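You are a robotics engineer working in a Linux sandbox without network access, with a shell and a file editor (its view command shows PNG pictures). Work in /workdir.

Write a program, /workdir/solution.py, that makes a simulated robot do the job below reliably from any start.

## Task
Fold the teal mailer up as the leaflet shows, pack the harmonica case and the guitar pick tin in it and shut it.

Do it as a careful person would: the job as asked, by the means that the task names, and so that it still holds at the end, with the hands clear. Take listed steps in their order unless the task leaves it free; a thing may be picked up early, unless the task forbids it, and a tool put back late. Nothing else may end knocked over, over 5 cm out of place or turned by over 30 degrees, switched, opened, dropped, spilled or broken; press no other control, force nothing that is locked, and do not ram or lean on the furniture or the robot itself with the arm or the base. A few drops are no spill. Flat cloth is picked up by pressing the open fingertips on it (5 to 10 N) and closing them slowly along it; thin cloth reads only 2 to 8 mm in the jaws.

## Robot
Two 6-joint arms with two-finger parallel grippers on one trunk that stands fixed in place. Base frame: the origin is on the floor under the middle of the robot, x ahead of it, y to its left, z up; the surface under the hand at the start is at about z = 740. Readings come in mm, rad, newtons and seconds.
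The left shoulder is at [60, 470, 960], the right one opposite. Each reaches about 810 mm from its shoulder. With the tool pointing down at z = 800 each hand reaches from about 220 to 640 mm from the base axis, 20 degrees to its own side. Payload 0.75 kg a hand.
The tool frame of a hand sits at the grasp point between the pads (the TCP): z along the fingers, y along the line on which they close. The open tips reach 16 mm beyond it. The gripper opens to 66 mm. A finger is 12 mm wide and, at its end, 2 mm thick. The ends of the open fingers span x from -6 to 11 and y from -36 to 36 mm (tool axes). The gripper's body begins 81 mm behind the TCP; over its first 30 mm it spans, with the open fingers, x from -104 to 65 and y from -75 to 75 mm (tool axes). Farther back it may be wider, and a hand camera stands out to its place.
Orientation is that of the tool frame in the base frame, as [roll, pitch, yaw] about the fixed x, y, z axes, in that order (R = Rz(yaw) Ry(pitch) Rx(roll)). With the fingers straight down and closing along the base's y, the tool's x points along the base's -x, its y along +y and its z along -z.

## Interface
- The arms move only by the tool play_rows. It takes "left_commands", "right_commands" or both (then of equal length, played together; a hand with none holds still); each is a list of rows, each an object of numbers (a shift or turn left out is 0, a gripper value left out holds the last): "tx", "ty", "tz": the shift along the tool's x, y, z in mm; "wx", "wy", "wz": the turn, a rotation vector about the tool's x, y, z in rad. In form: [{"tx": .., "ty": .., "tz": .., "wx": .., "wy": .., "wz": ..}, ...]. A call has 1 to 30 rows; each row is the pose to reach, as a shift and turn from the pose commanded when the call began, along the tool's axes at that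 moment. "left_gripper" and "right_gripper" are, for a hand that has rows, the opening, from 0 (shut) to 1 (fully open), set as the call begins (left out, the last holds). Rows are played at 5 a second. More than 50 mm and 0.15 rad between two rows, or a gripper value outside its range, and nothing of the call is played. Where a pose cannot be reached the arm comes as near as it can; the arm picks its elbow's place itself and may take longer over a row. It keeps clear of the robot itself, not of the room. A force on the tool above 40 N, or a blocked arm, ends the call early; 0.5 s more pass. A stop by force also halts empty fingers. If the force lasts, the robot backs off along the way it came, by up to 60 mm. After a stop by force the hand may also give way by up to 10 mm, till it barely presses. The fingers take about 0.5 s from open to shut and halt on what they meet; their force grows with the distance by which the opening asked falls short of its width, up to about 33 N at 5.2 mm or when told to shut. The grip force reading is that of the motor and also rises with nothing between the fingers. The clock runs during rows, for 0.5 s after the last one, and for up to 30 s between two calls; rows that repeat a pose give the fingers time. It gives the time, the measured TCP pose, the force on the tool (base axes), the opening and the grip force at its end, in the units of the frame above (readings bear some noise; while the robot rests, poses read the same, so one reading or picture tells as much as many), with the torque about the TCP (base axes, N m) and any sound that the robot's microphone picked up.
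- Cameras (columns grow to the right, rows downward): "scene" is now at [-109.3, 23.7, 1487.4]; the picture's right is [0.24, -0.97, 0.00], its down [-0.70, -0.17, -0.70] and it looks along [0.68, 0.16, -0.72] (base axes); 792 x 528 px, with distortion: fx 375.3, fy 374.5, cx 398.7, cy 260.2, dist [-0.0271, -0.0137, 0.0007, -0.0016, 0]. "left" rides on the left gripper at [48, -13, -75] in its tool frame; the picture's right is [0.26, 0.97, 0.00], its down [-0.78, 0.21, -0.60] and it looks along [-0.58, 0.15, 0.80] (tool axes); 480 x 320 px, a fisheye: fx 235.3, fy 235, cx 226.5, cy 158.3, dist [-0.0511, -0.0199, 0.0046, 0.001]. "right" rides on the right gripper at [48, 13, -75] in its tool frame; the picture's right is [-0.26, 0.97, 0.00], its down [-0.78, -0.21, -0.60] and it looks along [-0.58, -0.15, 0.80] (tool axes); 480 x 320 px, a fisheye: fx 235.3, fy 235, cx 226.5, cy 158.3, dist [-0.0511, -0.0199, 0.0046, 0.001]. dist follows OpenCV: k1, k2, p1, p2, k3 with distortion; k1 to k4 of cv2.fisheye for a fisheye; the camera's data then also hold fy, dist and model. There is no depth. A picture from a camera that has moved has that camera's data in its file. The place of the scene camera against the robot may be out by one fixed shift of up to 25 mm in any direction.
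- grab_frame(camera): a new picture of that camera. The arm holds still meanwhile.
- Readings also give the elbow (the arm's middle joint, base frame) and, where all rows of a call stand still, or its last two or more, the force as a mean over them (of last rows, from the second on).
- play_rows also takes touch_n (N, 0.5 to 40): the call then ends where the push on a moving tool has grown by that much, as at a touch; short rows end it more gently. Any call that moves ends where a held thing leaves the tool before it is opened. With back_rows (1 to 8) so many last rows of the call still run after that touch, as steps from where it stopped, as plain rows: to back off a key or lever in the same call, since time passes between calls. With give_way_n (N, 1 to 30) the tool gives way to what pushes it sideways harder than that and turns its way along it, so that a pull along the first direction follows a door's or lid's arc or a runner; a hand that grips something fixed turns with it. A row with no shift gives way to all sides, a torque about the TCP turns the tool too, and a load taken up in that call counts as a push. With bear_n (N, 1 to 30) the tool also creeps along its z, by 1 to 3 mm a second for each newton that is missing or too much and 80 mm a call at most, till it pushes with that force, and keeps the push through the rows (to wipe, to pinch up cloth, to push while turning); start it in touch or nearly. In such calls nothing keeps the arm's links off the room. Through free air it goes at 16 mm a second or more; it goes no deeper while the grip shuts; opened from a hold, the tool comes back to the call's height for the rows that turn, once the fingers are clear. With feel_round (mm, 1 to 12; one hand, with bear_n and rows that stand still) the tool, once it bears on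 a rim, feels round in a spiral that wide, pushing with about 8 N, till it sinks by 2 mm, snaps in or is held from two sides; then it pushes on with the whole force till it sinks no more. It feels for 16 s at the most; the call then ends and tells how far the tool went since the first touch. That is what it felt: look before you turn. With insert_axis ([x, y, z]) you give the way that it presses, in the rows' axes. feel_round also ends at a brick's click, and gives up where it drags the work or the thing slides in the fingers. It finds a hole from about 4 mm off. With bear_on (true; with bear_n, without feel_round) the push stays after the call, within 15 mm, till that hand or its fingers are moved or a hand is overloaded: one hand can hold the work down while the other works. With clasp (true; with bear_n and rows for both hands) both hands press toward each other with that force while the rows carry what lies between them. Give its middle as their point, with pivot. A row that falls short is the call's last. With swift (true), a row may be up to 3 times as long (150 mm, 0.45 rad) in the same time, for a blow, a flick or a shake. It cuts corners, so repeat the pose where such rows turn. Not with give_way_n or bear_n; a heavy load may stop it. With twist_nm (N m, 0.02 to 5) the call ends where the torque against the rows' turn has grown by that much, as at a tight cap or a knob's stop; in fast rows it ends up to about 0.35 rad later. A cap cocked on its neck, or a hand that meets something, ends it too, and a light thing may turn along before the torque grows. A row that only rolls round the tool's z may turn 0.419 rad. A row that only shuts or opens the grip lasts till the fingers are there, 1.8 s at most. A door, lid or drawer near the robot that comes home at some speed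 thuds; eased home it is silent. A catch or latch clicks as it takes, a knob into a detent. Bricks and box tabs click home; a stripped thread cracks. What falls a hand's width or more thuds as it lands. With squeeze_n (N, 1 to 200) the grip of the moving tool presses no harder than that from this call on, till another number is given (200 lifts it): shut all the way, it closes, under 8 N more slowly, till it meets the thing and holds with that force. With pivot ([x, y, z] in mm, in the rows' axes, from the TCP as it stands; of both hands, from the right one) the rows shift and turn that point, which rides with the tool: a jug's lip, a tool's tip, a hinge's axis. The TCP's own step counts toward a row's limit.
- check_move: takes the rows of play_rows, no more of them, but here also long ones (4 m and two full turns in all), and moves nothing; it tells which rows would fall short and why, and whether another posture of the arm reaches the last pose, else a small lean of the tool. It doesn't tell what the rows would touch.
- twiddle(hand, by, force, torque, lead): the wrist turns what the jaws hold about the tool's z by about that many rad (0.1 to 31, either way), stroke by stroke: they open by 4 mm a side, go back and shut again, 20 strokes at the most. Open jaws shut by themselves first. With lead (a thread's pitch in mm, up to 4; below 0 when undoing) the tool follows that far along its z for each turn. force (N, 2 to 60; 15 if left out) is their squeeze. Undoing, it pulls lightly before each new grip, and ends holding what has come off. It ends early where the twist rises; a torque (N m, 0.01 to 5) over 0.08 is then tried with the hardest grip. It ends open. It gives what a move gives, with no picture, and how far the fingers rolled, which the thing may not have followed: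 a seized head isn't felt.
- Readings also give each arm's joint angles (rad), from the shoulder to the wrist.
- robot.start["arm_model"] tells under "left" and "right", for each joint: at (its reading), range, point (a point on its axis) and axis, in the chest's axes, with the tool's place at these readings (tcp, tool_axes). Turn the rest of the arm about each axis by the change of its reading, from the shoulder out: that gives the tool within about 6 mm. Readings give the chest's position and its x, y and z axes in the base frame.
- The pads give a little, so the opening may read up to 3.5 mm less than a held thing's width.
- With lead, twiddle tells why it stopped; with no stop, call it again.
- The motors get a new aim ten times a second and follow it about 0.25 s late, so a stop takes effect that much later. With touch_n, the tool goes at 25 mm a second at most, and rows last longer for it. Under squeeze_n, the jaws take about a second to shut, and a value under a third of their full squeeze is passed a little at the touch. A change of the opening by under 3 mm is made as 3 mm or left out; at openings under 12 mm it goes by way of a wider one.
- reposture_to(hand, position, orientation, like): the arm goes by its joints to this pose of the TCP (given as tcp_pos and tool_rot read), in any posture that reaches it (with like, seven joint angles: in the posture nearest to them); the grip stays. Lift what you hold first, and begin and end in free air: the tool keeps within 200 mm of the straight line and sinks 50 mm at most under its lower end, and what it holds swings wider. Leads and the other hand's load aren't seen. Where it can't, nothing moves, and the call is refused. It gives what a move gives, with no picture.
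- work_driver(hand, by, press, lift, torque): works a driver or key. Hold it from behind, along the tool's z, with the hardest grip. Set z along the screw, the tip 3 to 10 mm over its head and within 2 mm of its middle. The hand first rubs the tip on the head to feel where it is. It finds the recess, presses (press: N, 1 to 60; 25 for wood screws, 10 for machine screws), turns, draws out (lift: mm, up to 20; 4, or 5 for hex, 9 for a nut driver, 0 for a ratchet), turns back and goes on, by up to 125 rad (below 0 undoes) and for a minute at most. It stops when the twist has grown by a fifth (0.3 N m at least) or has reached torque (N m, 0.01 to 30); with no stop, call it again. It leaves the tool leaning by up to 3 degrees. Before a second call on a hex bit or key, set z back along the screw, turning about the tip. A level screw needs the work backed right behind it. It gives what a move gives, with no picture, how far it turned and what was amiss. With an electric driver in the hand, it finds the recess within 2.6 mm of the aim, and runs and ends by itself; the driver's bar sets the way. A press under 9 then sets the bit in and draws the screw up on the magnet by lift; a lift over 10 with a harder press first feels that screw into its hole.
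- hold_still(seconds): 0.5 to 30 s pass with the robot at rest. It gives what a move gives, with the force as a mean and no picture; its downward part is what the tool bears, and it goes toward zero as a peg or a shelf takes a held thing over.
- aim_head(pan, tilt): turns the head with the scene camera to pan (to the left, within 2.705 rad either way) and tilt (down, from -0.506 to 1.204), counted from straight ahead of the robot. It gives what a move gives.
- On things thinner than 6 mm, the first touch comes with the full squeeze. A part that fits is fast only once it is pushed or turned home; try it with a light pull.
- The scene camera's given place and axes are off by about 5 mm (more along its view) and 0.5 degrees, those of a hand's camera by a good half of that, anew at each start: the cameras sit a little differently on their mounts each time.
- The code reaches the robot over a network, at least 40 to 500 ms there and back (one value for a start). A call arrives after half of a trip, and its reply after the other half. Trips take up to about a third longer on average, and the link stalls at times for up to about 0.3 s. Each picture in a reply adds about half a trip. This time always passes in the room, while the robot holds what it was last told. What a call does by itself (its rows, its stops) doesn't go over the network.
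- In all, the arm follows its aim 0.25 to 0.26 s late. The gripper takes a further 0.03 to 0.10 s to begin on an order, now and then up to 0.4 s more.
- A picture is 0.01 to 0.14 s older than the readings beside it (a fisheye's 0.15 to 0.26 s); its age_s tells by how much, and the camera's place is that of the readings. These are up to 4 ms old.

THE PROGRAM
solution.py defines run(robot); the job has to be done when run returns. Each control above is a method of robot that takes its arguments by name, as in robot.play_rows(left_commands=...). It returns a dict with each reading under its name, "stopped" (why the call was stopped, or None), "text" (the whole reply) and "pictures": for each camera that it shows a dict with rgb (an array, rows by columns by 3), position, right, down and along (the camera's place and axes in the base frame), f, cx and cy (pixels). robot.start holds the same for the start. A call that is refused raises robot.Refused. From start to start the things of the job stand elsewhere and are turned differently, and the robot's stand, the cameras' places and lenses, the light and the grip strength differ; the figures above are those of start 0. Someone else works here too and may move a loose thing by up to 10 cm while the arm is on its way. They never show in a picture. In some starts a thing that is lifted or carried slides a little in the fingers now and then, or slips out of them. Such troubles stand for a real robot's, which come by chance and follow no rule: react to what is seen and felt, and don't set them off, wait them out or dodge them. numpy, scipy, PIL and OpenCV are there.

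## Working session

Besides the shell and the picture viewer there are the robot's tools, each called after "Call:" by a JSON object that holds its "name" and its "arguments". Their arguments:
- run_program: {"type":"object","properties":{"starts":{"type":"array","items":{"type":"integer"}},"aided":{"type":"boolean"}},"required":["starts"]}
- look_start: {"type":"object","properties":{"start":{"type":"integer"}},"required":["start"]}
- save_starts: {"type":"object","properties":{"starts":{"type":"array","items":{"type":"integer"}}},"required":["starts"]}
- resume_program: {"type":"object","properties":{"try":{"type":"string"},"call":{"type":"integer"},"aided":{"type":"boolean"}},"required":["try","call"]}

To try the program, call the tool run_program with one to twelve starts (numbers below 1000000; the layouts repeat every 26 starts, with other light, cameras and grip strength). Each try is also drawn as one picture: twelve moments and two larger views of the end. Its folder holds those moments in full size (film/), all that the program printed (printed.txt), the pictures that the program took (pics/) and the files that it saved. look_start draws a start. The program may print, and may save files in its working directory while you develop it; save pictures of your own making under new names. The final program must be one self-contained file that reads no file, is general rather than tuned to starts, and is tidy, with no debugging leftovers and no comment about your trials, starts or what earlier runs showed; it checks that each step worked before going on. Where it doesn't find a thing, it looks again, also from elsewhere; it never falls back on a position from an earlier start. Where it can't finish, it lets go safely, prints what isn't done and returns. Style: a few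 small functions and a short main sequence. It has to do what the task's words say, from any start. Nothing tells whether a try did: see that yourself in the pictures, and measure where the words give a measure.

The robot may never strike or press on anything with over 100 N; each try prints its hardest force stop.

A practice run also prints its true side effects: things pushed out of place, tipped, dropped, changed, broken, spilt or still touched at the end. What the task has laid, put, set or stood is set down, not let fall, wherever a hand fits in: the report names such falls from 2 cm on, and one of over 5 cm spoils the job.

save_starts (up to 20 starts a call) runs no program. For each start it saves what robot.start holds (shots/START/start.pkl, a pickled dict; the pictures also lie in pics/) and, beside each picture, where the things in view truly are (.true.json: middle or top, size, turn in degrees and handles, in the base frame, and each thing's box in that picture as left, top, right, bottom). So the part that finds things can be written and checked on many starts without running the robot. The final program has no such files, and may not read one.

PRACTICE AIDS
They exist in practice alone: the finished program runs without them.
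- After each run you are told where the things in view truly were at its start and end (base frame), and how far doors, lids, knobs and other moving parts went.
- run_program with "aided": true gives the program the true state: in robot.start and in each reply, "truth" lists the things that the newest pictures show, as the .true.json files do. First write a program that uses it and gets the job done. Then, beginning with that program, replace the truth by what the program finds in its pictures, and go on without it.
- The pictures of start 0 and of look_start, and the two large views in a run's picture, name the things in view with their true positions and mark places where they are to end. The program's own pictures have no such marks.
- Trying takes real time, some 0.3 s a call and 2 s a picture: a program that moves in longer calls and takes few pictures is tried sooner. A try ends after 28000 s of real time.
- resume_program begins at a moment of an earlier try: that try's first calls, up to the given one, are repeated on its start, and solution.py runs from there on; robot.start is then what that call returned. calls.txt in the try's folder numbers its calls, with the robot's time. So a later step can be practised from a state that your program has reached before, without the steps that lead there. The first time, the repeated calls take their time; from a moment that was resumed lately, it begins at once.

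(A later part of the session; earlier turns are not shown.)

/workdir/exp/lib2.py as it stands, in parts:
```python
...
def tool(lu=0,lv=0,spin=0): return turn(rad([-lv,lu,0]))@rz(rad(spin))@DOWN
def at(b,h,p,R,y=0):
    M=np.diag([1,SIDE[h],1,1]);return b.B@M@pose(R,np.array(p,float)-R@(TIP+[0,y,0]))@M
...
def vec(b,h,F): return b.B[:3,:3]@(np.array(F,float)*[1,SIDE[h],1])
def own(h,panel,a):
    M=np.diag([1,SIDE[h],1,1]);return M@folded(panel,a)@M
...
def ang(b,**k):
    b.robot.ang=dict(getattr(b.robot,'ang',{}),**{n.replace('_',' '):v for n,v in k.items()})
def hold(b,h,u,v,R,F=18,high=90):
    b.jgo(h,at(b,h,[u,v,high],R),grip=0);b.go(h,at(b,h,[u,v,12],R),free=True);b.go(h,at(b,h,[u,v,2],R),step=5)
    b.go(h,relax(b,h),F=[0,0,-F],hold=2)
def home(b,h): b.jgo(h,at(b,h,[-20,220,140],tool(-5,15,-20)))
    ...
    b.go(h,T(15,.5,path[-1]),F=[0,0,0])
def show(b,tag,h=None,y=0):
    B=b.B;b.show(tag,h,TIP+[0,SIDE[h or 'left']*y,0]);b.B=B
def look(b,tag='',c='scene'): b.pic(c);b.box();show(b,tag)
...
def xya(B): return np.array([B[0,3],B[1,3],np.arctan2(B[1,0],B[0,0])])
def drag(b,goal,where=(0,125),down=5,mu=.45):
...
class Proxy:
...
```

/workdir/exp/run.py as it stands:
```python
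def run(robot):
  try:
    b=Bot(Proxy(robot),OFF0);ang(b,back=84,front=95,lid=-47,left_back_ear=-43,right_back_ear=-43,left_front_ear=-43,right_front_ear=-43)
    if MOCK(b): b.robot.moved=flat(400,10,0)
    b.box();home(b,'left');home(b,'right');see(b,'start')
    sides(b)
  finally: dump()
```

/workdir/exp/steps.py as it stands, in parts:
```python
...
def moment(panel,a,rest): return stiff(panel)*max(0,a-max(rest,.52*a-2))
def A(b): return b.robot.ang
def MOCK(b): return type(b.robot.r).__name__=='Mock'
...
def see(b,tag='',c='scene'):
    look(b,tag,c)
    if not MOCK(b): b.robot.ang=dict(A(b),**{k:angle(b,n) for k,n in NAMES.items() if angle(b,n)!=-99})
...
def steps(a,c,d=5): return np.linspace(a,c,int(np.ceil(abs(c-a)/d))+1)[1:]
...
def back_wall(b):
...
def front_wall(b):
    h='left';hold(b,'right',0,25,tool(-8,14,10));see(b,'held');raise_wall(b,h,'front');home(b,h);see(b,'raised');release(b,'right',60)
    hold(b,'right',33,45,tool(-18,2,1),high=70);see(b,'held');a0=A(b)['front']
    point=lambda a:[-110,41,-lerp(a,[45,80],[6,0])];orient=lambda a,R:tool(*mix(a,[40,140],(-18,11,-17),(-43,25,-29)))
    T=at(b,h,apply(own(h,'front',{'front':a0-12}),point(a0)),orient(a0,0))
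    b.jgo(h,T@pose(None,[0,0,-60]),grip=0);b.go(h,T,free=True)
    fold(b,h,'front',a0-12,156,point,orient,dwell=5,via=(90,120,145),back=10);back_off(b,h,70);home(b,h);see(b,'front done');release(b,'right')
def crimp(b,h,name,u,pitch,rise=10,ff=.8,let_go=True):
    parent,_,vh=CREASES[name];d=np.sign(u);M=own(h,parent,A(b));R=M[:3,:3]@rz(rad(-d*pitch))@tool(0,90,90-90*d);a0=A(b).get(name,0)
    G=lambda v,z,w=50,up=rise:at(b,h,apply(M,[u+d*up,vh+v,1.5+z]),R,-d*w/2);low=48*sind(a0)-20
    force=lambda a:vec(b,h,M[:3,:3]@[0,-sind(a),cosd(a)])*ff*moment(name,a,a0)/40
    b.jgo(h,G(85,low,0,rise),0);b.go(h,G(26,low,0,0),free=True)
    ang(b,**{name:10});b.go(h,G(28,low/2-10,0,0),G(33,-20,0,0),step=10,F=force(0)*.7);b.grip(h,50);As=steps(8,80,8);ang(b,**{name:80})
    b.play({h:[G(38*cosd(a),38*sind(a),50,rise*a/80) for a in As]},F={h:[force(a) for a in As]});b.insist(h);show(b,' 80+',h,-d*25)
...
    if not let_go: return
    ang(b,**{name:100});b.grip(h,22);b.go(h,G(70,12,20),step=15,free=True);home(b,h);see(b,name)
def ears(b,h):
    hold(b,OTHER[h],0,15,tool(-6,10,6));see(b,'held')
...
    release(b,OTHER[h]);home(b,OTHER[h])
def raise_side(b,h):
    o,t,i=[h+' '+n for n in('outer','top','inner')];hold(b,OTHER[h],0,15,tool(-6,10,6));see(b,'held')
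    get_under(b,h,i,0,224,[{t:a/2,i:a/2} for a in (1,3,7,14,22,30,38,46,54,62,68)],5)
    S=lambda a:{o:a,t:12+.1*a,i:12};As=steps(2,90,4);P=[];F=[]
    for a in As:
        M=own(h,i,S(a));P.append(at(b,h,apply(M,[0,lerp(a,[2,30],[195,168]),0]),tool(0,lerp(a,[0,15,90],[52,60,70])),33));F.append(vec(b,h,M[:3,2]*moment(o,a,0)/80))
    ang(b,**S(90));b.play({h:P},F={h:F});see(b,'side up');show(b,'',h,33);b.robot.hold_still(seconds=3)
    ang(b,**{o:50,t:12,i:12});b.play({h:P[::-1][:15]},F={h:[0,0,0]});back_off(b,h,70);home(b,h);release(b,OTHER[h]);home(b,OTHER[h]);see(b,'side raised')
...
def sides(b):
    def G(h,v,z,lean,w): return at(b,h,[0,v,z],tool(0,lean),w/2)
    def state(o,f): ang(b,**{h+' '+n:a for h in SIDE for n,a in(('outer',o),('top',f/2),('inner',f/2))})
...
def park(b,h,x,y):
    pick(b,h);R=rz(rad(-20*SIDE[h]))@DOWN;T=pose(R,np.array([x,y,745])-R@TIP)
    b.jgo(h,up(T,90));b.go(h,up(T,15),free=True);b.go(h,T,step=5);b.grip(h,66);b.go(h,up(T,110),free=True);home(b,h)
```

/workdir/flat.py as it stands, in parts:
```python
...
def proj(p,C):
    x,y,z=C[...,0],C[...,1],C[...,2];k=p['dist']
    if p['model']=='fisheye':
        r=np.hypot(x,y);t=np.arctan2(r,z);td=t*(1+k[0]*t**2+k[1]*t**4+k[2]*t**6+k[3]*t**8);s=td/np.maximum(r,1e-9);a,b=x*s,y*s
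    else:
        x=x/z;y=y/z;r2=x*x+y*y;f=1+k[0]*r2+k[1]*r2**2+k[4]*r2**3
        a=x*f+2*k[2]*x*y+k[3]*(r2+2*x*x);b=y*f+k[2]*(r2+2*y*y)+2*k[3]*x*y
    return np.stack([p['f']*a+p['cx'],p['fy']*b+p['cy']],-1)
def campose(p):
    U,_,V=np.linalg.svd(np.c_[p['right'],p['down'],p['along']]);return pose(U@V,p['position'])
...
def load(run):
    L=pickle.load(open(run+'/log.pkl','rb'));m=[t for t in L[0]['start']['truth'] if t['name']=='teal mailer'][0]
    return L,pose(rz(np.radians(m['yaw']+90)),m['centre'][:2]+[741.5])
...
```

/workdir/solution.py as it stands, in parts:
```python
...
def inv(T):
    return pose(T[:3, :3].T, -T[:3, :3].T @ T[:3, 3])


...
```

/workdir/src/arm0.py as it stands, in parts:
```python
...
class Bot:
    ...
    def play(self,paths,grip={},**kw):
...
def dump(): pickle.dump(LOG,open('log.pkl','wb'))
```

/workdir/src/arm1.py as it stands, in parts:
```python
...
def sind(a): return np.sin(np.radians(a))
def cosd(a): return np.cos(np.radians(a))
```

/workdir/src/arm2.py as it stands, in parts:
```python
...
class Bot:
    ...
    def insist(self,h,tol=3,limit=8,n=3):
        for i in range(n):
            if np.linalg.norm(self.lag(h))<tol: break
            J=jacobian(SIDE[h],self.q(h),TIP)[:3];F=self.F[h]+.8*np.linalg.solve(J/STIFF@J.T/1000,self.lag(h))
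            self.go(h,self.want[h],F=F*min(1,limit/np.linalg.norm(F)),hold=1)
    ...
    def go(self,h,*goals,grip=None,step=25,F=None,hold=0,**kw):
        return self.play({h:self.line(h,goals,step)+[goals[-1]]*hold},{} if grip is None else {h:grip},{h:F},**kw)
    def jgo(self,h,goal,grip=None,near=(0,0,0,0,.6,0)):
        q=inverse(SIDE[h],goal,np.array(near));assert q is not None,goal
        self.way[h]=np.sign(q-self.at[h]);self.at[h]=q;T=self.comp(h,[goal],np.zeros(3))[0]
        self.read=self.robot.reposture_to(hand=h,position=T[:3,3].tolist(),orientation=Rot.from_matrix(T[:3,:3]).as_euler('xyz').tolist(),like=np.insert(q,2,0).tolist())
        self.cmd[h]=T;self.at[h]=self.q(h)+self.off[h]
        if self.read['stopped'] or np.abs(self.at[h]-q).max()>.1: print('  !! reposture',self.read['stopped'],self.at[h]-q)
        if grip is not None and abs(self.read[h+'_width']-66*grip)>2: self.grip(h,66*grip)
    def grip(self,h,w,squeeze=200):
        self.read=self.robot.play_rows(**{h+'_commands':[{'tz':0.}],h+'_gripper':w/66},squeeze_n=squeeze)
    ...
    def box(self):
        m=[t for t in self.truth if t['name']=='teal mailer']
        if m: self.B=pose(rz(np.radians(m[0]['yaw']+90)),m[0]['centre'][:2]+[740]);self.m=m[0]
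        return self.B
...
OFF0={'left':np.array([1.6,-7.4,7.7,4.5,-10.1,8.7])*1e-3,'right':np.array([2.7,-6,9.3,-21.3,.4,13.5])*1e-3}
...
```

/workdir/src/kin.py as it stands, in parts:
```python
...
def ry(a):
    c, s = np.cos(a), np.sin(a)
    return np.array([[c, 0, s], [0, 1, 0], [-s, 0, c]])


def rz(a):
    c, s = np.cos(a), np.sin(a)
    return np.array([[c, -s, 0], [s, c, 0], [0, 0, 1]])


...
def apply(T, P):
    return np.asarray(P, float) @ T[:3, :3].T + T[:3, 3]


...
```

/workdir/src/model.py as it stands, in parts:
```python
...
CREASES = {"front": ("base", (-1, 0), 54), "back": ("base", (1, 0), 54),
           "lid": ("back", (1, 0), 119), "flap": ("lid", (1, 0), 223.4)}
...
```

```bash
cd /workdir && ./last | cut -c1-200 | grep -v "^  File\|^    [a-z~^]"
```

```text
/workdir/runs/037_start0
start  | 433 10 741 y-11 t0 lbe 101 lfe -2 liw 42 llw 1 rbe 101 rfe 101 riw 7 rlw 1 row 50 rwt 9
upright  | 451 86 741 y-24 t0 bw 84 fw 77 l -42 lbe 101 lfe -2 llw 1 rbe 101 rfe 101 riw 7 rlw 1 row 56 rwt 14
    [-10.6   3.1  57.1] [-1.4  0.5  0.3] w 55.0 [ 27.5 169.5  47.8] [-1.9 -2.1  0.9] w 55.0
over  | 468 132 741 y-29 t0 bw 83 fw 77 l -43 lbe 100 lfe -2 rbe 132 rfe 107 riw 7 rlw 1 row 94 rwt 23
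    [-3.9 35.3 43.1] [-5.3  2.   0. ] w 55.0 [ 20.9 139.7  56.4] [-3.2 -7.6 11.9] w 55.0
Traceback (most recent call last):
AssertionError: ('right', array([435.4,  67.1, 800.6]), array([1. , 1.3, 0.3, 0. , 1.3, 1.5]))
```

```bash
cd /workdir; python3 - <<'E'
import pickle,numpy as np
for r in ('030','032','033'):
    L=[e for e in pickle.load(open('runs/%s_start0/log.pkl'%r,'rb')) if 'cmd' in e]
    for e in L[-3:]:
        d=e['read'];print(r,e['moved'],d['time_s'],d['right_tcp_pos'],np.round(e['cmd']['right'][:3,3],1),d['right_contact_force'],'| L',d['left_tcp_pos'],d['left_contact_force'],str(d['stopped'])[:40])
print(d.keys());print(d['text'])
E
```

```text
030 ['left'] 197.0 [402.5, 0.1, 758.7] [393.8  -8.1 737.2] [-2.4, -3.7, 20.2] | L [434.1, 117.5, 772.4] [-3.7, 1.6, 1.9] None
030 ['left'] 198.6 [402.5, 0.1, 758.7] [393.8  -8.1 737.2] [-1.5, -3.9, 21.2] | L [438.9, 168.0, 834.5] [3.5, -1.8, -3.4] None
030 ['left'] 202.8 [402.2, 0.2, 759.0] [393.8  -8.1 737.2] [-0.3, -1.0, 1.0] | L [438.2, 267.0, 756.9] [-2.3, 1.0, 6.8] stopped in row 3 (left hand): the force 
032 ['left'] 215.5 [418.2, -8.9, 759.0] [401.8 -11.2 737.3] [2.5, -2.7, 23.7] | L [374.9, 138.5, 786.4] [5.2, -2.5, 8.9] None
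032 ['left'] 217.5 [418.3, -8.8, 759.4] [401.8 -11.2 737.3] [-0.6, -3.1, 21.8] | L [383.6, 116.3, 785.5] [-8.6, 11.2, 26.0] None
032 ['left'] 219.0 [420.5, -11.7, 759.9] [401.8 -11.2 737.3] [-1.9, -3.7, 5.4] | L [388.9, 112.6, 786.0] [1.0, -1.2, 4.7] stopped in row 4 (left hand): the force 
033 ['left'] 241.4 [412.1, -3.5, 758.6] [404.7 -11.1 739.3] [-2.5, -2.9, 21.5] | L [485.2, 83.6, 778.8] [-1.4, 4.2, 4.1] None
033 ['left'] 243.1 [412.1, -3.4, 758.6] [404.7 -11.1 739.3] [-3.6, -4.1, 22.0] | L [481.9, 82.7, 777.4] [4.4, -1.0, -0.1] None
033 ['left'] 245.0 [411.9, -3.4, 758.8] [404.7 -11.1 739.3] [-0.8, -3.1, 4.3] | L [478.3, 110.4, 774.3] [-0.2, 0.7, 0.4] stopped in row 3 (left hand): the held t
dict_keys(['stopped', 'text', 'time_s', 'left_tcp_pos', 'left_tool_rot', 'left_contact_force', 'left_wrist_torque', 'left_width', 'left_grasp_force', 'left_joint angles', 'left_elbow', 'right_tcp_pos', 'right_tool_rot', 'right_contact_force', 'right_wrist_torque', 'right_width', 'right_grasp_force', 'right_joint angles', 'right_elbow', "left joints allow a turn about the tool's z of", 'chest position', 'chest axes', 'head pan, tilt', 'stops so far', 'stopped in row 3 (left hand)'])
time_s: 245.0
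left_tcp_pos: [478.3, 110.4, 774.3]
left_tool_rot: [-2.914, 1.147, 1.659]
left_contact_force: [-0.2, 0.7, 0.4]
left_wrist_torque: [0.04, -0.01, 0.04]
left_width: 18.7
left_grasp_force: 0.1
left_joint angles: [0.38, 0.977, 0.0, 1.435, 1.44, 1.124, -2.236]
left_elbow: [322.0, 365.0, 1078.0]
right_tcp_pos: [411.9, -3.4, 758.8]
right_tool_rot: [2.942, 0.072, 2.922]
right_contact_force: [-0.8, -3.1, 4.3]
right_wrist_torque: [0.03, -0.04, 0.0]
right_width: 0.0
right_grasp_force: 3.5
right_joint angles: [0.918, 0.93, 0.0, 1.117, 0.024, 0.885, 1.117]
right_elbow: [228.0, -250.9, 1092.1]
left joints allow a turn about the tool's z of: [0.698, -5.236]
chest position: [-0.1, -0.1, 960.1]
chest axes: [[1.0, 0.0, 0.0001], [0.0, 1.0, 0.0], [-0.0001, 0.0, 1.0]]
head pan, tilt: [0.237, 0.799]
stops so far: 1, the hardest at 40 N
stopped in row 3 (left hand): the held thing left the tool; the commanded pose is now the measured one
```

```bash
cd /workdir; python3 - <<'E'
open('exp/run.py','w').write('''def square(b):
    x,y,a=xya(b.B)
    if abs(x-402)>9 or abs(y)>25 or abs(a)>.07: drag(b,(402,0,0));home(b,'left');home(b,'right');see(b,'dragged')
def run(robot):
  try:
    b=Bot(Proxy(robot),OFF0);b.box();home(b,'left');home(b,'right');see(b,'start')
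    park(b,'left',330,420);park(b,'right',330,-420)
    back_wall(b);home(b,'left');home(b,'right');square(b);front_wall(b);home(b,'right');square(b)
    ears(b,'left');ears(b,'right');raise_side(b,'left');raise_side(b,'right');sides(b)
  finally: dump()
''')
s=open('exp/lib2.py').read()
s=s.replace("def show(b,tag,h=None,y=0):\n","QUIET=('held','drive','pinch','flick',' probe','  back','  front',' 80',' shut','side up','raised')\ndef show(b,tag,h=None,y=0):\n    if tag=='' or tag.startswith(QUIET): return\n")
open('exp/lib2.py','w').write(s)
E
./dr exp/run.py
```

```text
REP l table: 45-46(3.04) 99-100(1.73)
REP l d405/l wing: 78-78(3) 264-268(1)
REP r d405/r wing: 86-107(5) 264-268(2)
REP l jump: 96-96(-0.33)
REP hands: 116-122(24.79) 264-271(29.85)
REP r cam/front: 117-118(3) 122-122(3)
REP r d405/lid: 131-161(3) 203-222(3) 266-268(4)
REP l rail/l wing: 141-144(-1)
REP l d405/lid: 167-197(2) 229-248(2) 266-268(4)
REP r rail/r wing: 177-180(-1)
REP marks start:5 back_done:68 dragged:83 front_done:125 left_back_ear:146 left_front_ear:160 right_back_ear:182 right_front_ear:196 side_raised:225 side_raised:251 upright:258 over:260 half:263 down:265 shut:267 open:269 sides_done:273
ok 273 calls 2070 rows
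```

Call:
{"name": "run_program", "arguments": {"starts": [0], "aided": true}}

```text
start 0: the program crashed; ended at 241 s after 144 calls; force stops 0; side effects: parcel is still touched; parcel back is still touched; parcel left back ear is still touched; parcel left dust is still touched; picture: runs/038_start0/film.png
truly, at the start (base frame, mm): teal mailer middle [358.0, 16.0, 741.0], turned -89.0 degrees; harmonica case middle [367.0, 301.0, 751.0], turned -97.0 degrees; teal mailer inside top [362.0, 16.0, 743.0], turned -89.0 degrees; guitar pick tin middle [395.0, -320.0, 749.0], turned -50.0 degrees; teal mailer right inner wall middle [362.0, -176.0, 741.0], turned to 0.0 degrees (shut 90.0, open 0.0); teal mailer right wall top middle [361.0, -141.0, 741.0], turned to 0.0 degrees (shut 90.0, open 0.0); teal mailer left wall top middle [355.0, 173.0, 741.0], turned to 0.0 degrees (shut 90.0, open 0.0); teal mailer left outer wall middle [356.0, 137.0, 741.0], turned to -0.0 degrees (shut 90.0, open 0.0); teal mailer left front ear middle [271.0, 123.0, 741.0], turned to -0.0 degrees (shut 90.0, open 0.0); teal mailer left inner wall middle [354.0, 208.0, 741.0], turned to 0.0 degrees (shut 90.0, open 0.0); teal mailer right outer wall middle [361.0, -105.0, 741.0], turned to -0.0 degrees (shut 90.0, open 0.0); teal mailer right back ear middle [445.0, -91.0, 741.0], turned to 0.0 degrees (shut 90.0, open 0.0); teal mailer left back ear middle [441.0, 127.0, 741.0], turned to 0.0 degrees (shut 90.0, open 0.0); teal mailer right front ear middle [275.0, -94.0, 741.0], turned to -0.0 degrees (shut 90.0, open 0.0); teal mailer front wall middle [272.0, 14.0, 741.0], turned to 0.0 degrees (shut 90.0, open 0.0); teal mailer back wall middle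 [445.0, 18.0, 741.0], turned to -0.0 degrees (shut 90.0, open 0.0)
truly, at the end (base frame, mm): teal mailer middle [400.0, 1.0, 741.0], turned -91.0 degrees; harmonica case middle [333.0, 420.0, 751.0], turned -110.0 degrees; teal mailer inside top [404.0, 1.0, 743.0], turned -91.0 degrees; guitar pick tin middle [329.0, -418.0, 751.0], turned -70.0 degrees; teal mailer left back ear middle [456.0, 61.0, 773.0], turned to 172.0 degrees (shut 90.0, open 0.0); teal mailer front wall middle [347.0, 2.0, 774.0], turned to 93.1 degrees (shut 90.0, open 0.0); teal mailer back wall middle [458.0, 0.0, 774.0], turned to 81.7 degrees (shut 90.0, open 0.0); teal mailer left outer wall middle [402.0, 122.0, 742.0], turned to 0.0 degrees (shut 90.0, open 0.0); teal mailer left lid wing middle [504.0, 100.0, 840.0], turned to 5.5 degrees (shut 90.0, open 0.0); teal mailer left wall top middle [403.0, 158.0, 742.0], turned to 0.7 degrees (shut 90.0, open 0.0); teal mailer right outer wall middle [397.0, -120.0, 742.0], turned to 0.1 degrees (shut 90.0, open 0.0); teal mailer right front ear middle [330.0, -101.0, 773.0], turned to -38.9 degrees (shut 90.0, open 0.0); teal mailer lid middle [504.0, -1.0, 839.0], turned to -43.0 degrees (shut 90.0, open 0.0); teal mailer right back ear middle [472.0, -103.0, 770.0], turned to -43.0 degrees (shut 90.0, open 0.0); teal mailer left front ear middle [334.0, 106.0, 773.0], turned to -38.9 degrees (shut 90.0, open 0.0); teal mailer left inner wall middle [403.0, 193.0, 742.0], turned to -0.0 degrees (shut 90.0, open 0.0)
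truly, parts that move: teal mailer right inner wall turns from 90 (shut) to 0 (open) degrees: 0 at the start, 0 to 0 on the way, -0 at the end; teal mailer right wall top turns from 90 (shut) to 0 (open) degrees: 0 at the start, 0 to 0.7 on the way, 0.7 at the end; teal mailer left wall top turns from 90 (shut) to 0 (open) degrees: 0 at the start, 0 to 0.9 on the way, 0.7 at the end; teal mailer left outer wall turns from 90 (shut) to 0 (open) degrees: -0 at the start, -0.7 to 0.6 on the way, 0 at the end; teal mailer left front ear turns from 90 (shut) to 0 (open) degrees: -0 at the start, -70.9 to 35.5 on the way, -38.9 at the end; teal mailer left inner wall turns from 90 (shut) to 0 (open) degrees: 0 at the start, 0 to 0 on the way, -0 at the end; teal mailer right outer wall turns from 90 (shut) to 0 (open) degrees: -0 at the start, -0 to 0.6 on the way, 0.1 at the end; teal mailer right back ear turns from 90 (shut) to 0 (open) degrees: 0 at the start, -77.3 to 0 on the way, -43 at the end












































































































































































































































































































































































































































































































































































































































































































































































































































































































































































































































































































































































































































































































































































































































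












































































































































































Traceback (most recent call last):
  File "solution.py", line 416, in run
    ears(b,'left');ears(b,'right');raise_side(b,'left');raise_side(b,'right');sides(b)
    ~~~~^^^^^^^^^^
  File "solution.py", line 372, in ears
    for wall,d in(('back',1),('front',-1)): crimp(b,h,'%s %s ear'%(h,wall),71*d,30)
                                            ~~~~~^^^^^^^^^^^^^^^^^^^^^^^^^^^^^^^^^^
  File "solution.py", line 367, in crimp
    ang(b,**{name:172});b.go(h,G(-30,4.5,6),grip=0,step=9,F=[0,0,0],hold=22);show(b,' shut',h);assert MOCK(b) or 4.5<b.read[h+'_width']<10
                                                                                                      ^^^^^^^^^^^^^^^^^^^^^^^^^^^^^^^^^^^^
AssertionError
```

```bash
cd /workdir && ./last | cut -c1-200 | grep -v "^  File\|^    *[a-z~^]*[~^(]"
```

```text
/workdir/runs/038_start0
start  | 358 16 741 y1 t0 
harmonica case 39.8
guitar pick tin 45.2
back done  | 359 15 741 y0 t0 bw 88 fw 1 l -48 lbe -43 llw 1 lwt 1 rbe -43 rfe 1
dragged  | 394 2 742 y2 t0 lbe -43 llw 1 lwt 1 rbe -43 rfe 1
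front done  | 397 4 741 y1 t0 bw 84 fw 93 l -46 lbe -43 rbe -43 rfe -39
 135 tip [27.2 68.  29.9] err [ 9.3 10.3 -1.8] F [-4.1  8.3  1.5] w 35.5 | 400 2 741 y-1 t0 bw 81 fw 93 l -43 lbe 124 lfe -39 llw 4 rbe -43 rfe -39
Traceback (most recent call last):
AssertionError
```

```bash
cd /workdir && python3 - <<'E'
s=open('exp/steps.py').read()
i=s.index('def crimp(');j=s.index('def ears(')
s=s[:i]+'''def crimp(b,h,name,u,pitch,rise=5,roll=0,ff=.8,let_go=True):
    parent,_,vh=CREASES[name];d=np.sign(u);M=own(h,parent,A(b));R=lambda roll:M[:3,:3]@ry(rad(roll))@rz(rad(-d*pitch))@tool(0,90,90-90*d);a0=A(b).get(name,0)
    G=lambda v,z,w=50,up=rise,roll=roll:at(b,h,apply(M,[u+d*up,vh+v,1.5+z]),R(roll),-d*w/2);low=48*sind(a0)-20
    force=lambda a:vec(b,h,M[:3,:3]@[0,-sind(a),cosd(a)])*ff*moment(name,a,a0)/40
    b.jgo(h,G(85,low,0,25),0);b.go(h,G(26,low,0,4),free=True)
    ang(b,**{name:10});b.go(h,G(28,low/2-10,0,2),G(33,-20,0,0),step=10,F=force(0)*.7);b.grip(h,50);As=steps(8,80,9);ang(b,**{name:80})
    b.play({h:[G(38*cosd(a),38*sind(a),50,rise*a/80) for a in As]},F={h:[force(a) for a in As]});b.insist(h);show(b,' 80+',h,-d*25)
    b.go(h,G(-10,39),F=force(100),step=7);b.grip(h,36);ang(b,**{name:135});b.go(h,G(-20,34,36),G(-30,34,36),F=force(135)*[.3,.6,0],step=7);show(b,' 135',h,-d*18)
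    ang(b,**{name:172});b.go(h,G(-30,4.5,6,roll=0),grip=0,step=9,F=[0,0,0],hold=18);print('width',b.read[h+'_width']);assert MOCK(b) or 4<b.read[h+'_width']<13
    if not let_go: return
    ang(b,**{name:100});b.grip(h,22);b.go(h,G(70,12,20,25),step=20,free=True);home(b,h);see(b,name)
'''+s[j:]
s=s.replace("71*d,30)","75*d,27,roll=12*(d>0))")
s=s.replace("return at(b,h,[0,v,z],tool(0,lean),w/2)","return at(b,h,[-8,v,z],tool(-8,lean),w/2)")
s=s.replace("hold(b,OTHER[h],0,15,tool(-6,10,6))","hold(b,OTHER[h],-3,15,tool(-10,10,6))")
open('exp/steps.py','w').write(s)
s=open('exp/run.py').read()
s=s.replace("    back_wall(b)","    if variant()==1: ang(b);raise_side(b,'left');raise_side(b,'right');sides(b);return\n    back_wall(b)")
open('exp/run.py','w').write(s)
open('exp/lib2.py','a').write('''def variant(c=[]):
    import os
    for k in range(99):
        if c: return c[0]
        try: os.mkdir('/tmp/var%d'%k);c.append(k);print('variant',k)
        except FileExistsError: pass
''')
E
rm -rf /tmp/var*; ./dr exp/run.py; rm -rf /tmp/var*
```

```text
REP l table: 45-46(3.04) 99-100(1.73) 138-141(1.67)
REP l d405/l wing: 78-78(3)
REP r d405/r wing: 86-107(5)
REP l jump: 96-96(-0.33) 259-259(-0.35)
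REP hands: 116-122(24.79) 264-271(30.01)
REP r cam/front: 117-118(3) 122-122(3)
REP l cam/l inner: 138-138(5)
REP l rail/l wing: 141-143(-1)
REP r table: 174-176(3.26)
REP r rail/r wing: 177-179(-1)
REP r jump: 259-259(-0.35)
REP marks start:5 back_done:68 dragged:83 front_done:125 left_back_ear:146 left_front_ear:160 right_back_ear:182 right_front_ear:196 side_raised:225 side_raised:251 upright:258 over:260 half:263 down:265 shut:267 open:269 sides_done:273
ok 273 calls 2128 rows
```

Call:
{"name": "run_program", "arguments": {"starts": [0,0], "aided": true}}

```text
start 0: the program crashed; ended at 246 s after 149 calls; force stops 0; side effects: parcel is still touched; picture: runs/039_start0/film.png
truly, at the start (base frame, mm): teal mailer middle [358.0, 16.0, 741.0], turned -89.0 degrees; harmonica case middle [367.0, 301.0, 751.0], turned -97.0 degrees; teal mailer inside top [362.0, 16.0, 743.0], turned -89.0 degrees; guitar pick tin middle [395.0, -320.0, 749.0], turned -50.0 degrees; teal mailer right inner wall middle [362.0, -176.0, 741.0], turned to 0.0 degrees (shut 90.0, open 0.0); teal mailer right wall top middle [361.0, -141.0, 741.0], turned to 0.0 degrees (shut 90.0, open 0.0); teal mailer left wall top middle [355.0, 173.0, 741.0], turned to 0.0 degrees (shut 90.0, open 0.0); teal mailer left outer wall middle [356.0, 137.0, 741.0], turned to -0.0 degrees (shut 90.0, open 0.0); teal mailer left front ear middle [271.0, 123.0, 741.0], turned to -0.0 degrees (shut 90.0, open 0.0); teal mailer left inner wall middle [354.0, 208.0, 741.0], turned to 0.0 degrees (shut 90.0, open 0.0); teal mailer right outer wall middle [361.0, -105.0, 741.0], turned to -0.0 degrees (shut 90.0, open 0.0); teal mailer right back ear middle [445.0, -91.0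, 741.0], turned to 0.0 degrees (shut 90.0, open 0.0); teal mailer left back ear middle [441.0, 127.0, 741.0], turned to 0.0 degrees (shut 90.0, open 0.0); teal mailer right front ear middle [275.0, -94.0, 741.0], turned to -0.0 degrees (shut 90.0, open 0.0); teal mailer front wall middle [272.0, 14.0, 741.0], turned to 0.0 degrees (shut 90.0, open 0.0); teal mailer back wall middle [445.0, 18.0, 741.0], turned to -0.0 degrees (shut 90.0, open 0.0)
truly, at the end (base frame, mm): teal mailer middle [399.0, 6.0, 741.0], turned -88.0 degrees; harmonica case middle [331.0, 420.0, 751.0], turned -112.0 degrees; teal mailer inside top [403.0, 6.0, 743.0], turned -88.0 degrees; guitar pick tin middle [331.0, -418.0, 751.0], turned -69.0 degrees; teal mailer front wall middle [347.0, 4.0, 774.0], turned to 93.8 degrees (shut 90.0, open 0.0); teal mailer back wall middle [457.0, 8.0, 774.0], turned to 81.5 degrees (shut 90.0, open 0.0); teal mailer left back ear middle [431.0, 88.0, 776.0], turned to 99.5 degrees (shut 90.0, open 0.0); teal mailer right outer wall middle [403.0, -115.0, 742.0], turned to 0.0 degrees (shut 90.0, open 0.0); teal mailer right front ear middle [335.0, -100.0, 774.0], turned to -40.9 degrees (shut 90.0, open 0.0); teal mailer right back ear middle [477.0, -94.0, 770.0], turned to -42.5 degrees (shut 90.0, open 0.0); teal mailer lid middle [501.0, 10.0, 841.0], turned to -39.5 degrees (shut 90.0, open 0.0); teal mailer left front ear middle [328.0, 107.0, 773.0], turned to -37.3 degrees (shut 90.0, open 0.0); teal mailer left outer wall middle [394.0, 127.0, 742.0], turned to 0.1 degrees (shut 90.0, open 0.0); teal mailer right wall top middle [404.0, -151.0, 742.0], turned to 0.3 degrees (shut 90.0, open 0.0); teal mailer right lid wing middle [505.0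, -91.0, 841.0], turned to 0.0 degrees (shut 90.0, open 0.0); teal mailer left inner wall middle [391.0, 198.0, 742.0], turned to -0.0 degrees (shut 90.0, open 0.0)
truly, parts that move: teal mailer right inner wall turns from 90 (shut) to 0 (open) degrees: 0 at the start, 0 to 0 on the way, -0 at the end; teal mailer right wall top turns from 90 (shut) to 0 (open) degrees: 0 at the start, 0 to 0.3 on the way, 0.3 at the end; teal mailer left wall top turns from 90 (shut) to 0 (open) degrees: 0 at the start, 0 to 1.2 on the way, 0.7 at the end; teal mailer left outer wall turns from 90 (shut) to 0 (open) degrees: -0 at the start, -0.4 to 0.8 on the way, 0.1 at the end; teal mailer left front ear turns from 90 (shut) to 0 (open) degrees: -0 at the start, -67.3 to 36.6 on the way, -37.3 at the end; teal mailer left inner wall turns from 90 (shut) to 0 (open) degrees: 0 at the start, 0 to 0 on the way, -0 at the end; teal mailer right outer wall turns from 90 (shut) to 0 (open) degrees: -0 at the start, -0 to 0.9 on the way, 0 at the end; teal mailer right back ear turns from 90 (shut) to 0 (open) degrees: 0 at the start, -77.6 to 0 on the way, -42.5 at the end




































































































































































































































































































































































































































































































































































































































































































































































































































































































































































































































































































































































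Traceback (most recent call last):
  File "solution.py", line 423, in run
    ears(b,'left');ears(b,'right');raise_side(b,'left');raise_side(b,'right');sides(b)
    ~~~~^^^^^^^^^^
  File "solution.py", line 378, in ears
    for wall,d in(('back',1),('front',-1)): crimp(b,h,'%s %s ear'%(h,wall),75*d,27,roll=12*(d>0))
                                            ~~~~~^^^^^^^^^^^^^^^^^^^^^^^^^^^^^^^^^^^^^^^^^^^^^^^^
  File "solution.py", line 369, in crimp
    b.jgo(h,G(85,low,0,25),0);b.go(h,G(26,low,0,4),free=True)
    ~~~~~^^^^^^^^^^^^^^^^^^^^
  File "solution.py", line 212, in jgo
    self.read=self.robot.reposture_to(hand=h,position=T[:3,3].tolist(),orientation=Rot.from_matrix(T[:3,:3]).as_euler('xyz').tolist(),like=np.insert(q,2,0).tolist())
              ~~~~~~~~~~~~~~~~~~~~~~~^^^^^^^^^^^^^^^^^^^^^^^^^^^^^^^^^^^^^^^^^^^^^^^^^^^^^^^^^^^^^^^^^^^^^^^^^^^^^^^^^^^^^^^^^^^^^^^^^^^^^^^^^^^^^^^^^^^^^^^^^^^^^^^^
Refused: it found no way there; nothing moved
```

```bash
cd /workdir && ls -d /tmp/var*; for r in $(ls -d runs/* | tail -2); do echo $r; grep . $r/printed.txt | cut -c1-200 | grep -v "^  File\|^    *[a-z~^]*[~^(]"; done
```

```text
/tmp/var0
runs/038_start0
start  | 358 16 741 y1 t0 
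harmonica case 39.8
guitar pick tin 45.2
back done  | 359 15 741 y0 t0 bw 88 fw 1 l -48 lbe -43 llw 1 lwt 1 rbe -43 rfe 1
dragged  | 394 2 742 y2 t0 lbe -43 llw 1 lwt 1 rbe -43 rfe 1
front done  | 397 4 741 y1 t0 bw 84 fw 93 l -46 lbe -43 rbe -43 rfe -39
 135 tip [27.2 68.  29.9] err [ 9.3 10.3 -1.8] F [-4.1  8.3  1.5] w 35.5 | 400 2 741 y-1 t0 bw 81 fw 93 l -43 lbe 124 lfe -39 llw 4 rbe -43 rfe -39
Traceback (most recent call last):
AssertionError
runs/039_start0
start  | 358 16 741 y1 t0 
harmonica case 39.4
guitar pick tin 45.2
variant 0
back done  | 359 17 741 y0 t0 bw 88 fw 1 l -47 lbe -43 lwt 1 rbe -43
dragged  | 394 2 742 y2 t0 lbe -43 lwt 1 rbe -43
front done  | 400 5 741 y1 t0 bw 84 fw 94 l -46 lbe -43 rbe -43 rfe -41
 135 tip [26.  54.9 32.9] err [ 3.3 -0.1  2.2] F [-3.8  2.9  2.2] w 35.9 | 400 5 741 y1 t0 bw 81 fw 94 l -46 lbe 137 lfe -37 rbe -43 rfe -41
width 5.9
left back ear  | 399 6 741 y2 t0 bw 82 fw 94 l -40 lbe 100 lfe -37 rbe -42 rfe -41
Traceback (most recent call last):
Refused: it found no way there; nothing moved
```

```bash
cd /workdir && rm -rf /tmp/var0 && python3 - <<'E'
s=open('exp/lib2.py').read();open('exp/lib2.py','w').write(s[:s.index('def variant(')])
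s=open('exp/run.py').read();open('exp/run.py','w').write(''.join(l for l in s.splitlines(True) if 'variant' not in l))
E
cat an3.py; cat an5.py; ls runs | head -12; ls runs/00[3-6]*; cat shots/3/pics/000_left.json
```

```text
from flat import *
runs=sys.argv[1:]
def jac(s,q):
    T=forward(s,q);J=np.zeros((6,6))
    for i in range(6):
        d=np.zeros(6);d[i]=1e-5;U=forward(s,q+d);J[:3,i]=(U[:3,3]-T[:3,3])/1e-5;J[3:,i]=rotvec(U[:3,:3]@T[:3,:3].T)/1e-5
    return J
def pot(s,q):
    T,sh,el,wr=forward(s,q,True);return 9.81e-3*(0.8*(sh[2]+.7*(el[2]-sh[2]))+0.8*(el[2]+wr[2])/2+0.9*apply(T,[-15,0,-110])[2])
def grav(s,q): return -np.array([(pot(s,q+1e-4*np.eye(6)[i])-pot(s,q))/1e-4 for i in range(6)])
for run in runs:
    L,B=load(run);F0=pickle.load(open(run+'/fits.pkl','rb'))
    for h,s in SIDE.items():
        F=[f for f in F0 if f['h']==h and np.median(np.abs(f['r']))<0.6 and f['good'].sum()>100]
        for f in F:
            f['q0']=inverse(s,f['M'],f['q']);f['g']=grav(s,f['q0']);f['mount']=inv(f['M'])@f['C'];f['e']=inverse(s,f['cmd'],f['q'])-f['q0']
        for f,g in zip(F,[F[0]]+F): f['dir']=np.tanh((f['q0']-g['q0'])/.02)
        def model(x,f):
            q=f['q0']+x[:6]*.01+x[15:21]*f['g']*.003+x[21:27]*f['dir']*.003+np.sin(f['q0'])*x[27:33]*.01+np.cos(f['q0'])*x[33:39]*.01
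            return pose(rz(x[14]*.005),[x[12],x[13],0])@pose(turn([x[39]*.003,x[40]*.003,0]),[0,0,x[41]])@forward(s,q)@f['mount']@pose(turn(x[6:9]*.003),x[9:12]*2)
        for name,act in [('offs+mount',list(range(15))),('+grav',list(range(21))),('+dir',list(range(27))),('+sin',list(range(42)))]:
            def full(y): x=np.zeros(42);x[act]=y;return x
            def res(y):
                x=full(y);return np.r_[np.concatenate([((proj(f['p'],apply(inv(model(x,f))@B,MP[f['good']]))-f['tgt'])*f['nn']).sum(1)[::3] for f in F]),y*.3]
            o=least_squares(res,np.zeros(len(act)),loss='soft_l1',max_nfev=20);x=full(o.x)
            E=np.array([apply(model(x,f)@inv(f['mount']),[0,0,16])-apply(f['Mt'],[0,0,16]) for f in F])
            print(run[-7:],h,name,'px %.2f (free %.2f)'%(np.median(np.abs(o.fun)),np.median(np.abs(np.concatenate([f['r'] for f in F])))),'tip rms',np.sqrt((E**2).mean(0)))
            if name!='+sin':print('     q',x[:6]*10,'mount',x[6:9]*3,x[9:12]*2,'box',x[12:15],'g',x[15:21]*3,'dir',x[21:27]*3)
from flat import *
import json
ims=[]
for s in [0,1,2,4,6,17,22,23]:
    st=pickle.load(open(f'shots/{s}/start.pkl','rb'));p=st['pictures']['scene']
    Y,X=np.meshgrid(np.arange(600,-600,-3.2),np.arange(850,0,-3.2));row=[]
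    q=proj(p,apply(inv(campose(p)),np.stack([X,Y,0*X+742],-1))).astype(np.float32)
    im=cv2.remap(p['rgb'],q[...,0],q[...,1],cv2.INTER_LINEAR)
    for x in range(100,801,100):
        cv2.putText(im,str(x),(0,int((850-x)/3.2)),0,.3,(255,255,255))
        for y in range(-500,501,100): cv2.circle(im,(int((600-y)/3.2),int((850-x)/3.2)),1,(255,0,0),-1)
    cv2.putText(im,str(s),(340,255),0,.5,(255,255,255));ims.append(im)
    # plate front edge
    g=p['rgb'].astype(float);dark=(g.max(-1)-g.min(-1)<25)&(g.max(-1)<110)
    for z in (833,880):
        xs=np.arange(50,330,1.);o=[]
        for y in (-200,200):
            q=proj(p,apply(inv(campose(p)),np.c_[xs,0*xs+y,0*xs+z])).round().astype(int);d=dark[q[:,1].clip(0,527),q[:,0].clip(0,791)];o.append(xs[np.argmin(d)])
        print(s,z,o,p['position'].round(),end=' | ')
    print()
cv2.imwrite('v/b.png',np.vstack([np.hstack(ims[:4]),np.hstack(ims[4:])])[...,::-1])
003_start0
004_start0
004_start5
005_start0
006_start0
007_start0
008_start0
009_start0
010_start0
011_start0
012_start0
013_start0
runs/003_start0:
calls.txt
film.png
printed.txt
solution.py

runs/004_start0:
calls.txt
film.png
fits.pkl
log.pkl
printed.txt
solution.py

runs/004_start5:
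calls.txt
film.png
fits.pkl
log.pkl
printed.txt
solution.py

runs/005_start0:
calls.txt
film.png
printed.txt
solution.py

runs/006_start0:
calls.txt
film.png
log.pkl
printed.txt
solution.py
{"position": [274.2, 130.8, 1082.1], "right": [-0.2525, 0.9674, 0.0181], "down": [0.7827, 0.1933, 0.5916], "along": [0.5689, 0.1636, -0.8061], "f": 235.3, "cx": 226.5, "cy": 158.3, "fy": 235.0, "dist": [-0.0511, -0.0199, 0.0046, 0.001], "model": "fisheye", "age_s": 0.197}
```

```bash
cd /workdir && sed -n '/^def run/,$p' runs/004_start0/solution.py; time python3 an3.py runs/004_start0 runs/004_start5 2>&1 | grep -v "+sin" | cut -c1-220
cat > an9.py <<'E'
from flat import *
ims=[]
for s in range(26):
    st=pickle.load(open(f'shots/{s}/start.pkl','rb'));p=st['pictures']['scene']
    Y,X=np.meshgrid(np.arange(650,-650,-4.2),np.arange(780,100,-4.2))
    q=proj(p,apply(inv(campose(p)),np.stack([X,Y,0*X+742],-1))).astype(np.float32)
    im=cv2.remap(p['rgb'],q[...,0],q[...,1],cv2.INTER_LINEAR)
    for x in (300,400,500):
        for y in (-450,-300,0,300,450): cv2.circle(im,(int((650-y)/4.2),int((780-x)/4.2)),1,(255,255,255),-1)
    cv2.putText(im,str(s),(3,155),0,.5,(255,255,255));ims.append(im)
ims+=[0*im]*4
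cv2.imwrite('v/b.png',np.vstack([np.hstack(ims[i:i+5]) for i in range(0,30,5)])[...,::-1])
E
python3 an9.py
```

```text
def run(robot):
    b=Bot(robot);rng=np.random.default_rng(1)
    m=[t for t in robot.start['truth'] if t['name']=='teal mailer'][0];c=np.array(m['centre'])
    LOG.append(dict(start={k:v for k,v in robot.start.items() if k!='pictures'}))
    park={h:frame([0,0,-1],[-1,0,0],[330,430*s,1030]) for h,s in SIDE.items()}
    b.play({h:b.jline(h,park[h]) for h in SIDE})
    body=np.array([[x,y,z] for x in(-104,65) for y in (-75,75) for z in(-81,-111)]+[[0,y,16] for y in(-36,36)])
    for h,s in SIDE.items():
        k=0
        while k<22:
            p=c+[rng.uniform(-60,120),s*rng.uniform(-60,200),rng.uniform(70,170)]
            R=turn(np.r_[rng.normal(0,0.4,2),0])@rz(rng.uniform(-2,2)-s*0.8)@frame([0,0,-1],[-1,0,0],p)[:3,:3]
            T=pose(R,p);q=inverse(s,T)
            if q is None or (q<Q_LOW+.2).any() or (q>Q_HIGH-.2).any() or q[4]<0.3 or q[2]<0.6 or abs(q[3])>1.4: continue
            B=apply(T,body)
            if B[:,2].min()<790 or B[:,0].min()<230 or B[:,0].max()>600: continue
            cam=apply(T,[48,0,-75]);d=R@unit([-0.15,0,1]);hit=cam+d*(741-cam[2])/d[2]
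            if np.linalg.norm(hit-c-[20,0,0])>110: continue
            P=b.jline(h,T)
            if min(apply(X,body)[:,2].min() for X in P)<780: continue
            b.play({h:P+[T]*2});b.pic(h);k+=1
        b.play({h:b.jline(h,park[h])})
    b.pic('scene')
    dump()
_start0 left offs+mount px 0.38 (free 0.22) tip rms [1.1 1.2 0.6]
     q [  1.6  -7.4   7.7   4.5 -10.1   8.7] mount [-6.1 -0.8 -2.2] [ 1.4  1.5 -4. ] box [ 0.2  0.6 -0.4] g [0. 0. 0. 0. 0. 0.] dir [0. 0. 0. 0. 0. 0.]
_start0 left +grav px 0.37 (free 0.22) tip rms [1.  1.2 0.6]
     q [  1.4 -11.6  12.7   4.5 -10.3   9.5] mount [-5.7 -0.8 -1.7] [ 1.4  1.5 -4.1] box [ 0.3  0.7 -0.6] g [-0.   0.4 -1.2 -1.4 -0.5 -4.3] dir [0. 0. 0. 0. 0. 0.]
_start0 left +dir px 0.35 (free 0.22) tip rms [1.  1.2 0.6]
     q [  1.6 -11.   13.3   4.6 -10.3   9.9] mount [-5.7 -0.9 -1.7] [ 1.4  1.6 -4.2] box [ 0.3  0.9 -0.6] g [-0.   0.4 -1.5 -1.8 -0.5 -5.8] dir [-0.1 -0.3 -0.3  0.4  0.1 -0.1]
_start0 right offs+mount px 0.33 (free 0.21) tip rms [1.  1.1 0.7]
     q [  2.7  -6.    9.3 -21.3   0.4  13.5] mount [-6.3 -0.3  2. ] [-4.   0.5  3. ] box [-0.1  2.1  0.5] g [0. 0. 0. 0. 0. 0.] dir [0. 0. 0. 0. 0. 0.]
_start0 right +grav px 0.30 (free 0.21) tip rms [1.  1.  0.6]
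     q [  1.9 -14.4  16.1 -21.7   0.3  13.1] mount [-6.5 -0.7  2.1] [-4.1  0.4  2.8] box [-0.1  2.9  0.6] g [-0.   0.8 -1.1 -0.4 -2.5 -7.7] dir [0. 0. 0. 0. 0. 0.]
_start0 right +dir px 0.29 (free 0.21) tip rms [0.9 1.  0.6]
     q [  1.6 -17.   17.5 -21.3   0.3  13.4] mount [-6.7 -0.6  2. ] [-4.   0.3  2.9] box [-0.   2.8  0.7] g [ 0.   1.  -1.2  0.5 -2.7 -6.4] dir [ 0.2 -0.2 -0.1 -0.3 -0.3  0.3]
_start5 left offs+mount px 0.34 (free 0.22) tip rms [0.8 1.3 0.7]
     q [  1.6   3.4   0.6 -43.7  16.6  44.4] mount [-4.8  2.5 -2.3] [ 1.3  0.5 -1.4] box [-0.2 -3.6 -0.5] g [0. 0. 0. 0. 0. 0.] dir [0. 0. 0. 0. 0. 0.]
_start5 left +grav px 0.35 (free 0.22) tip rms [0.8 1.2 0.6]
     q [  1.   -1.7   1.2 -44.4  16.3  45.3] mount [-4.8  2.3 -2.1] [ 1.3  0.5 -1.7] box [-0.1 -4.1 -0.6] g [  0.    0.5   0.4  -1.3  -0.  -11.8] dir [0. 0. 0. 0. 0. 0.]
_start5 left +dir px 0.34 (free 0.22) tip rms [0.8 1.2 0.6]
     q [  1.   -4.    1.4 -44.5  16.2  45.9] mount [-4.9  2.3 -2. ] [ 1.3  0.3 -1.5] box [-0.1 -4.1 -0.7] g [-0.   0.6  0.6 -0.8  0.4 -9.4] dir [ 0.2  0.1  0.2 -0.1  0.1 -0.2]
_start5 right offs+mount px 0.31 (free 0.21) tip rms [0.8 1.  0.6]
     q [-13.8  -6.8   8.5   4.6  18.6  32.4] mount [ 2.4 -4.2  0.8] [2.7 0.9 3. ] box [ 1.6 -1.8  3.1] g [0. 0. 0. 0. 0. 0.] dir [0. 0. 0. 0. 0. 0.]
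_start5 right +grav px 0.29 (free 0.21) tip rms [0.8 0.9 0.6]
     q [-15.2 -15.   20.9   4.   18.5  32.4] mount [ 2.2 -3.6  0.4] [2.6 0.9 2.8] box [ 1.5 -0.7  3.2] g [-0.   0.8 -2.5 -0.  -2.7 -1.4] dir [0. 0. 0. 0. 0. 0.]
_start5 right +dir px 0.29 (free 0.21) tip rms [0.7 1.  0.6]
     q [-15.5 -16.4  19.1   3.9  19.   31.9] mount [ 2.  -3.7  0.5] [2.6 0.9 2.7] box [ 1.5 -0.5  3.1] g [ 0.   0.9 -2.1  0.1 -3.6  0.5] dir [ 0.2  0.   0.2  0.  -0.3 -0.1]
real	0m11.138s
user	0m21.099s
sys	0m0.228s
```

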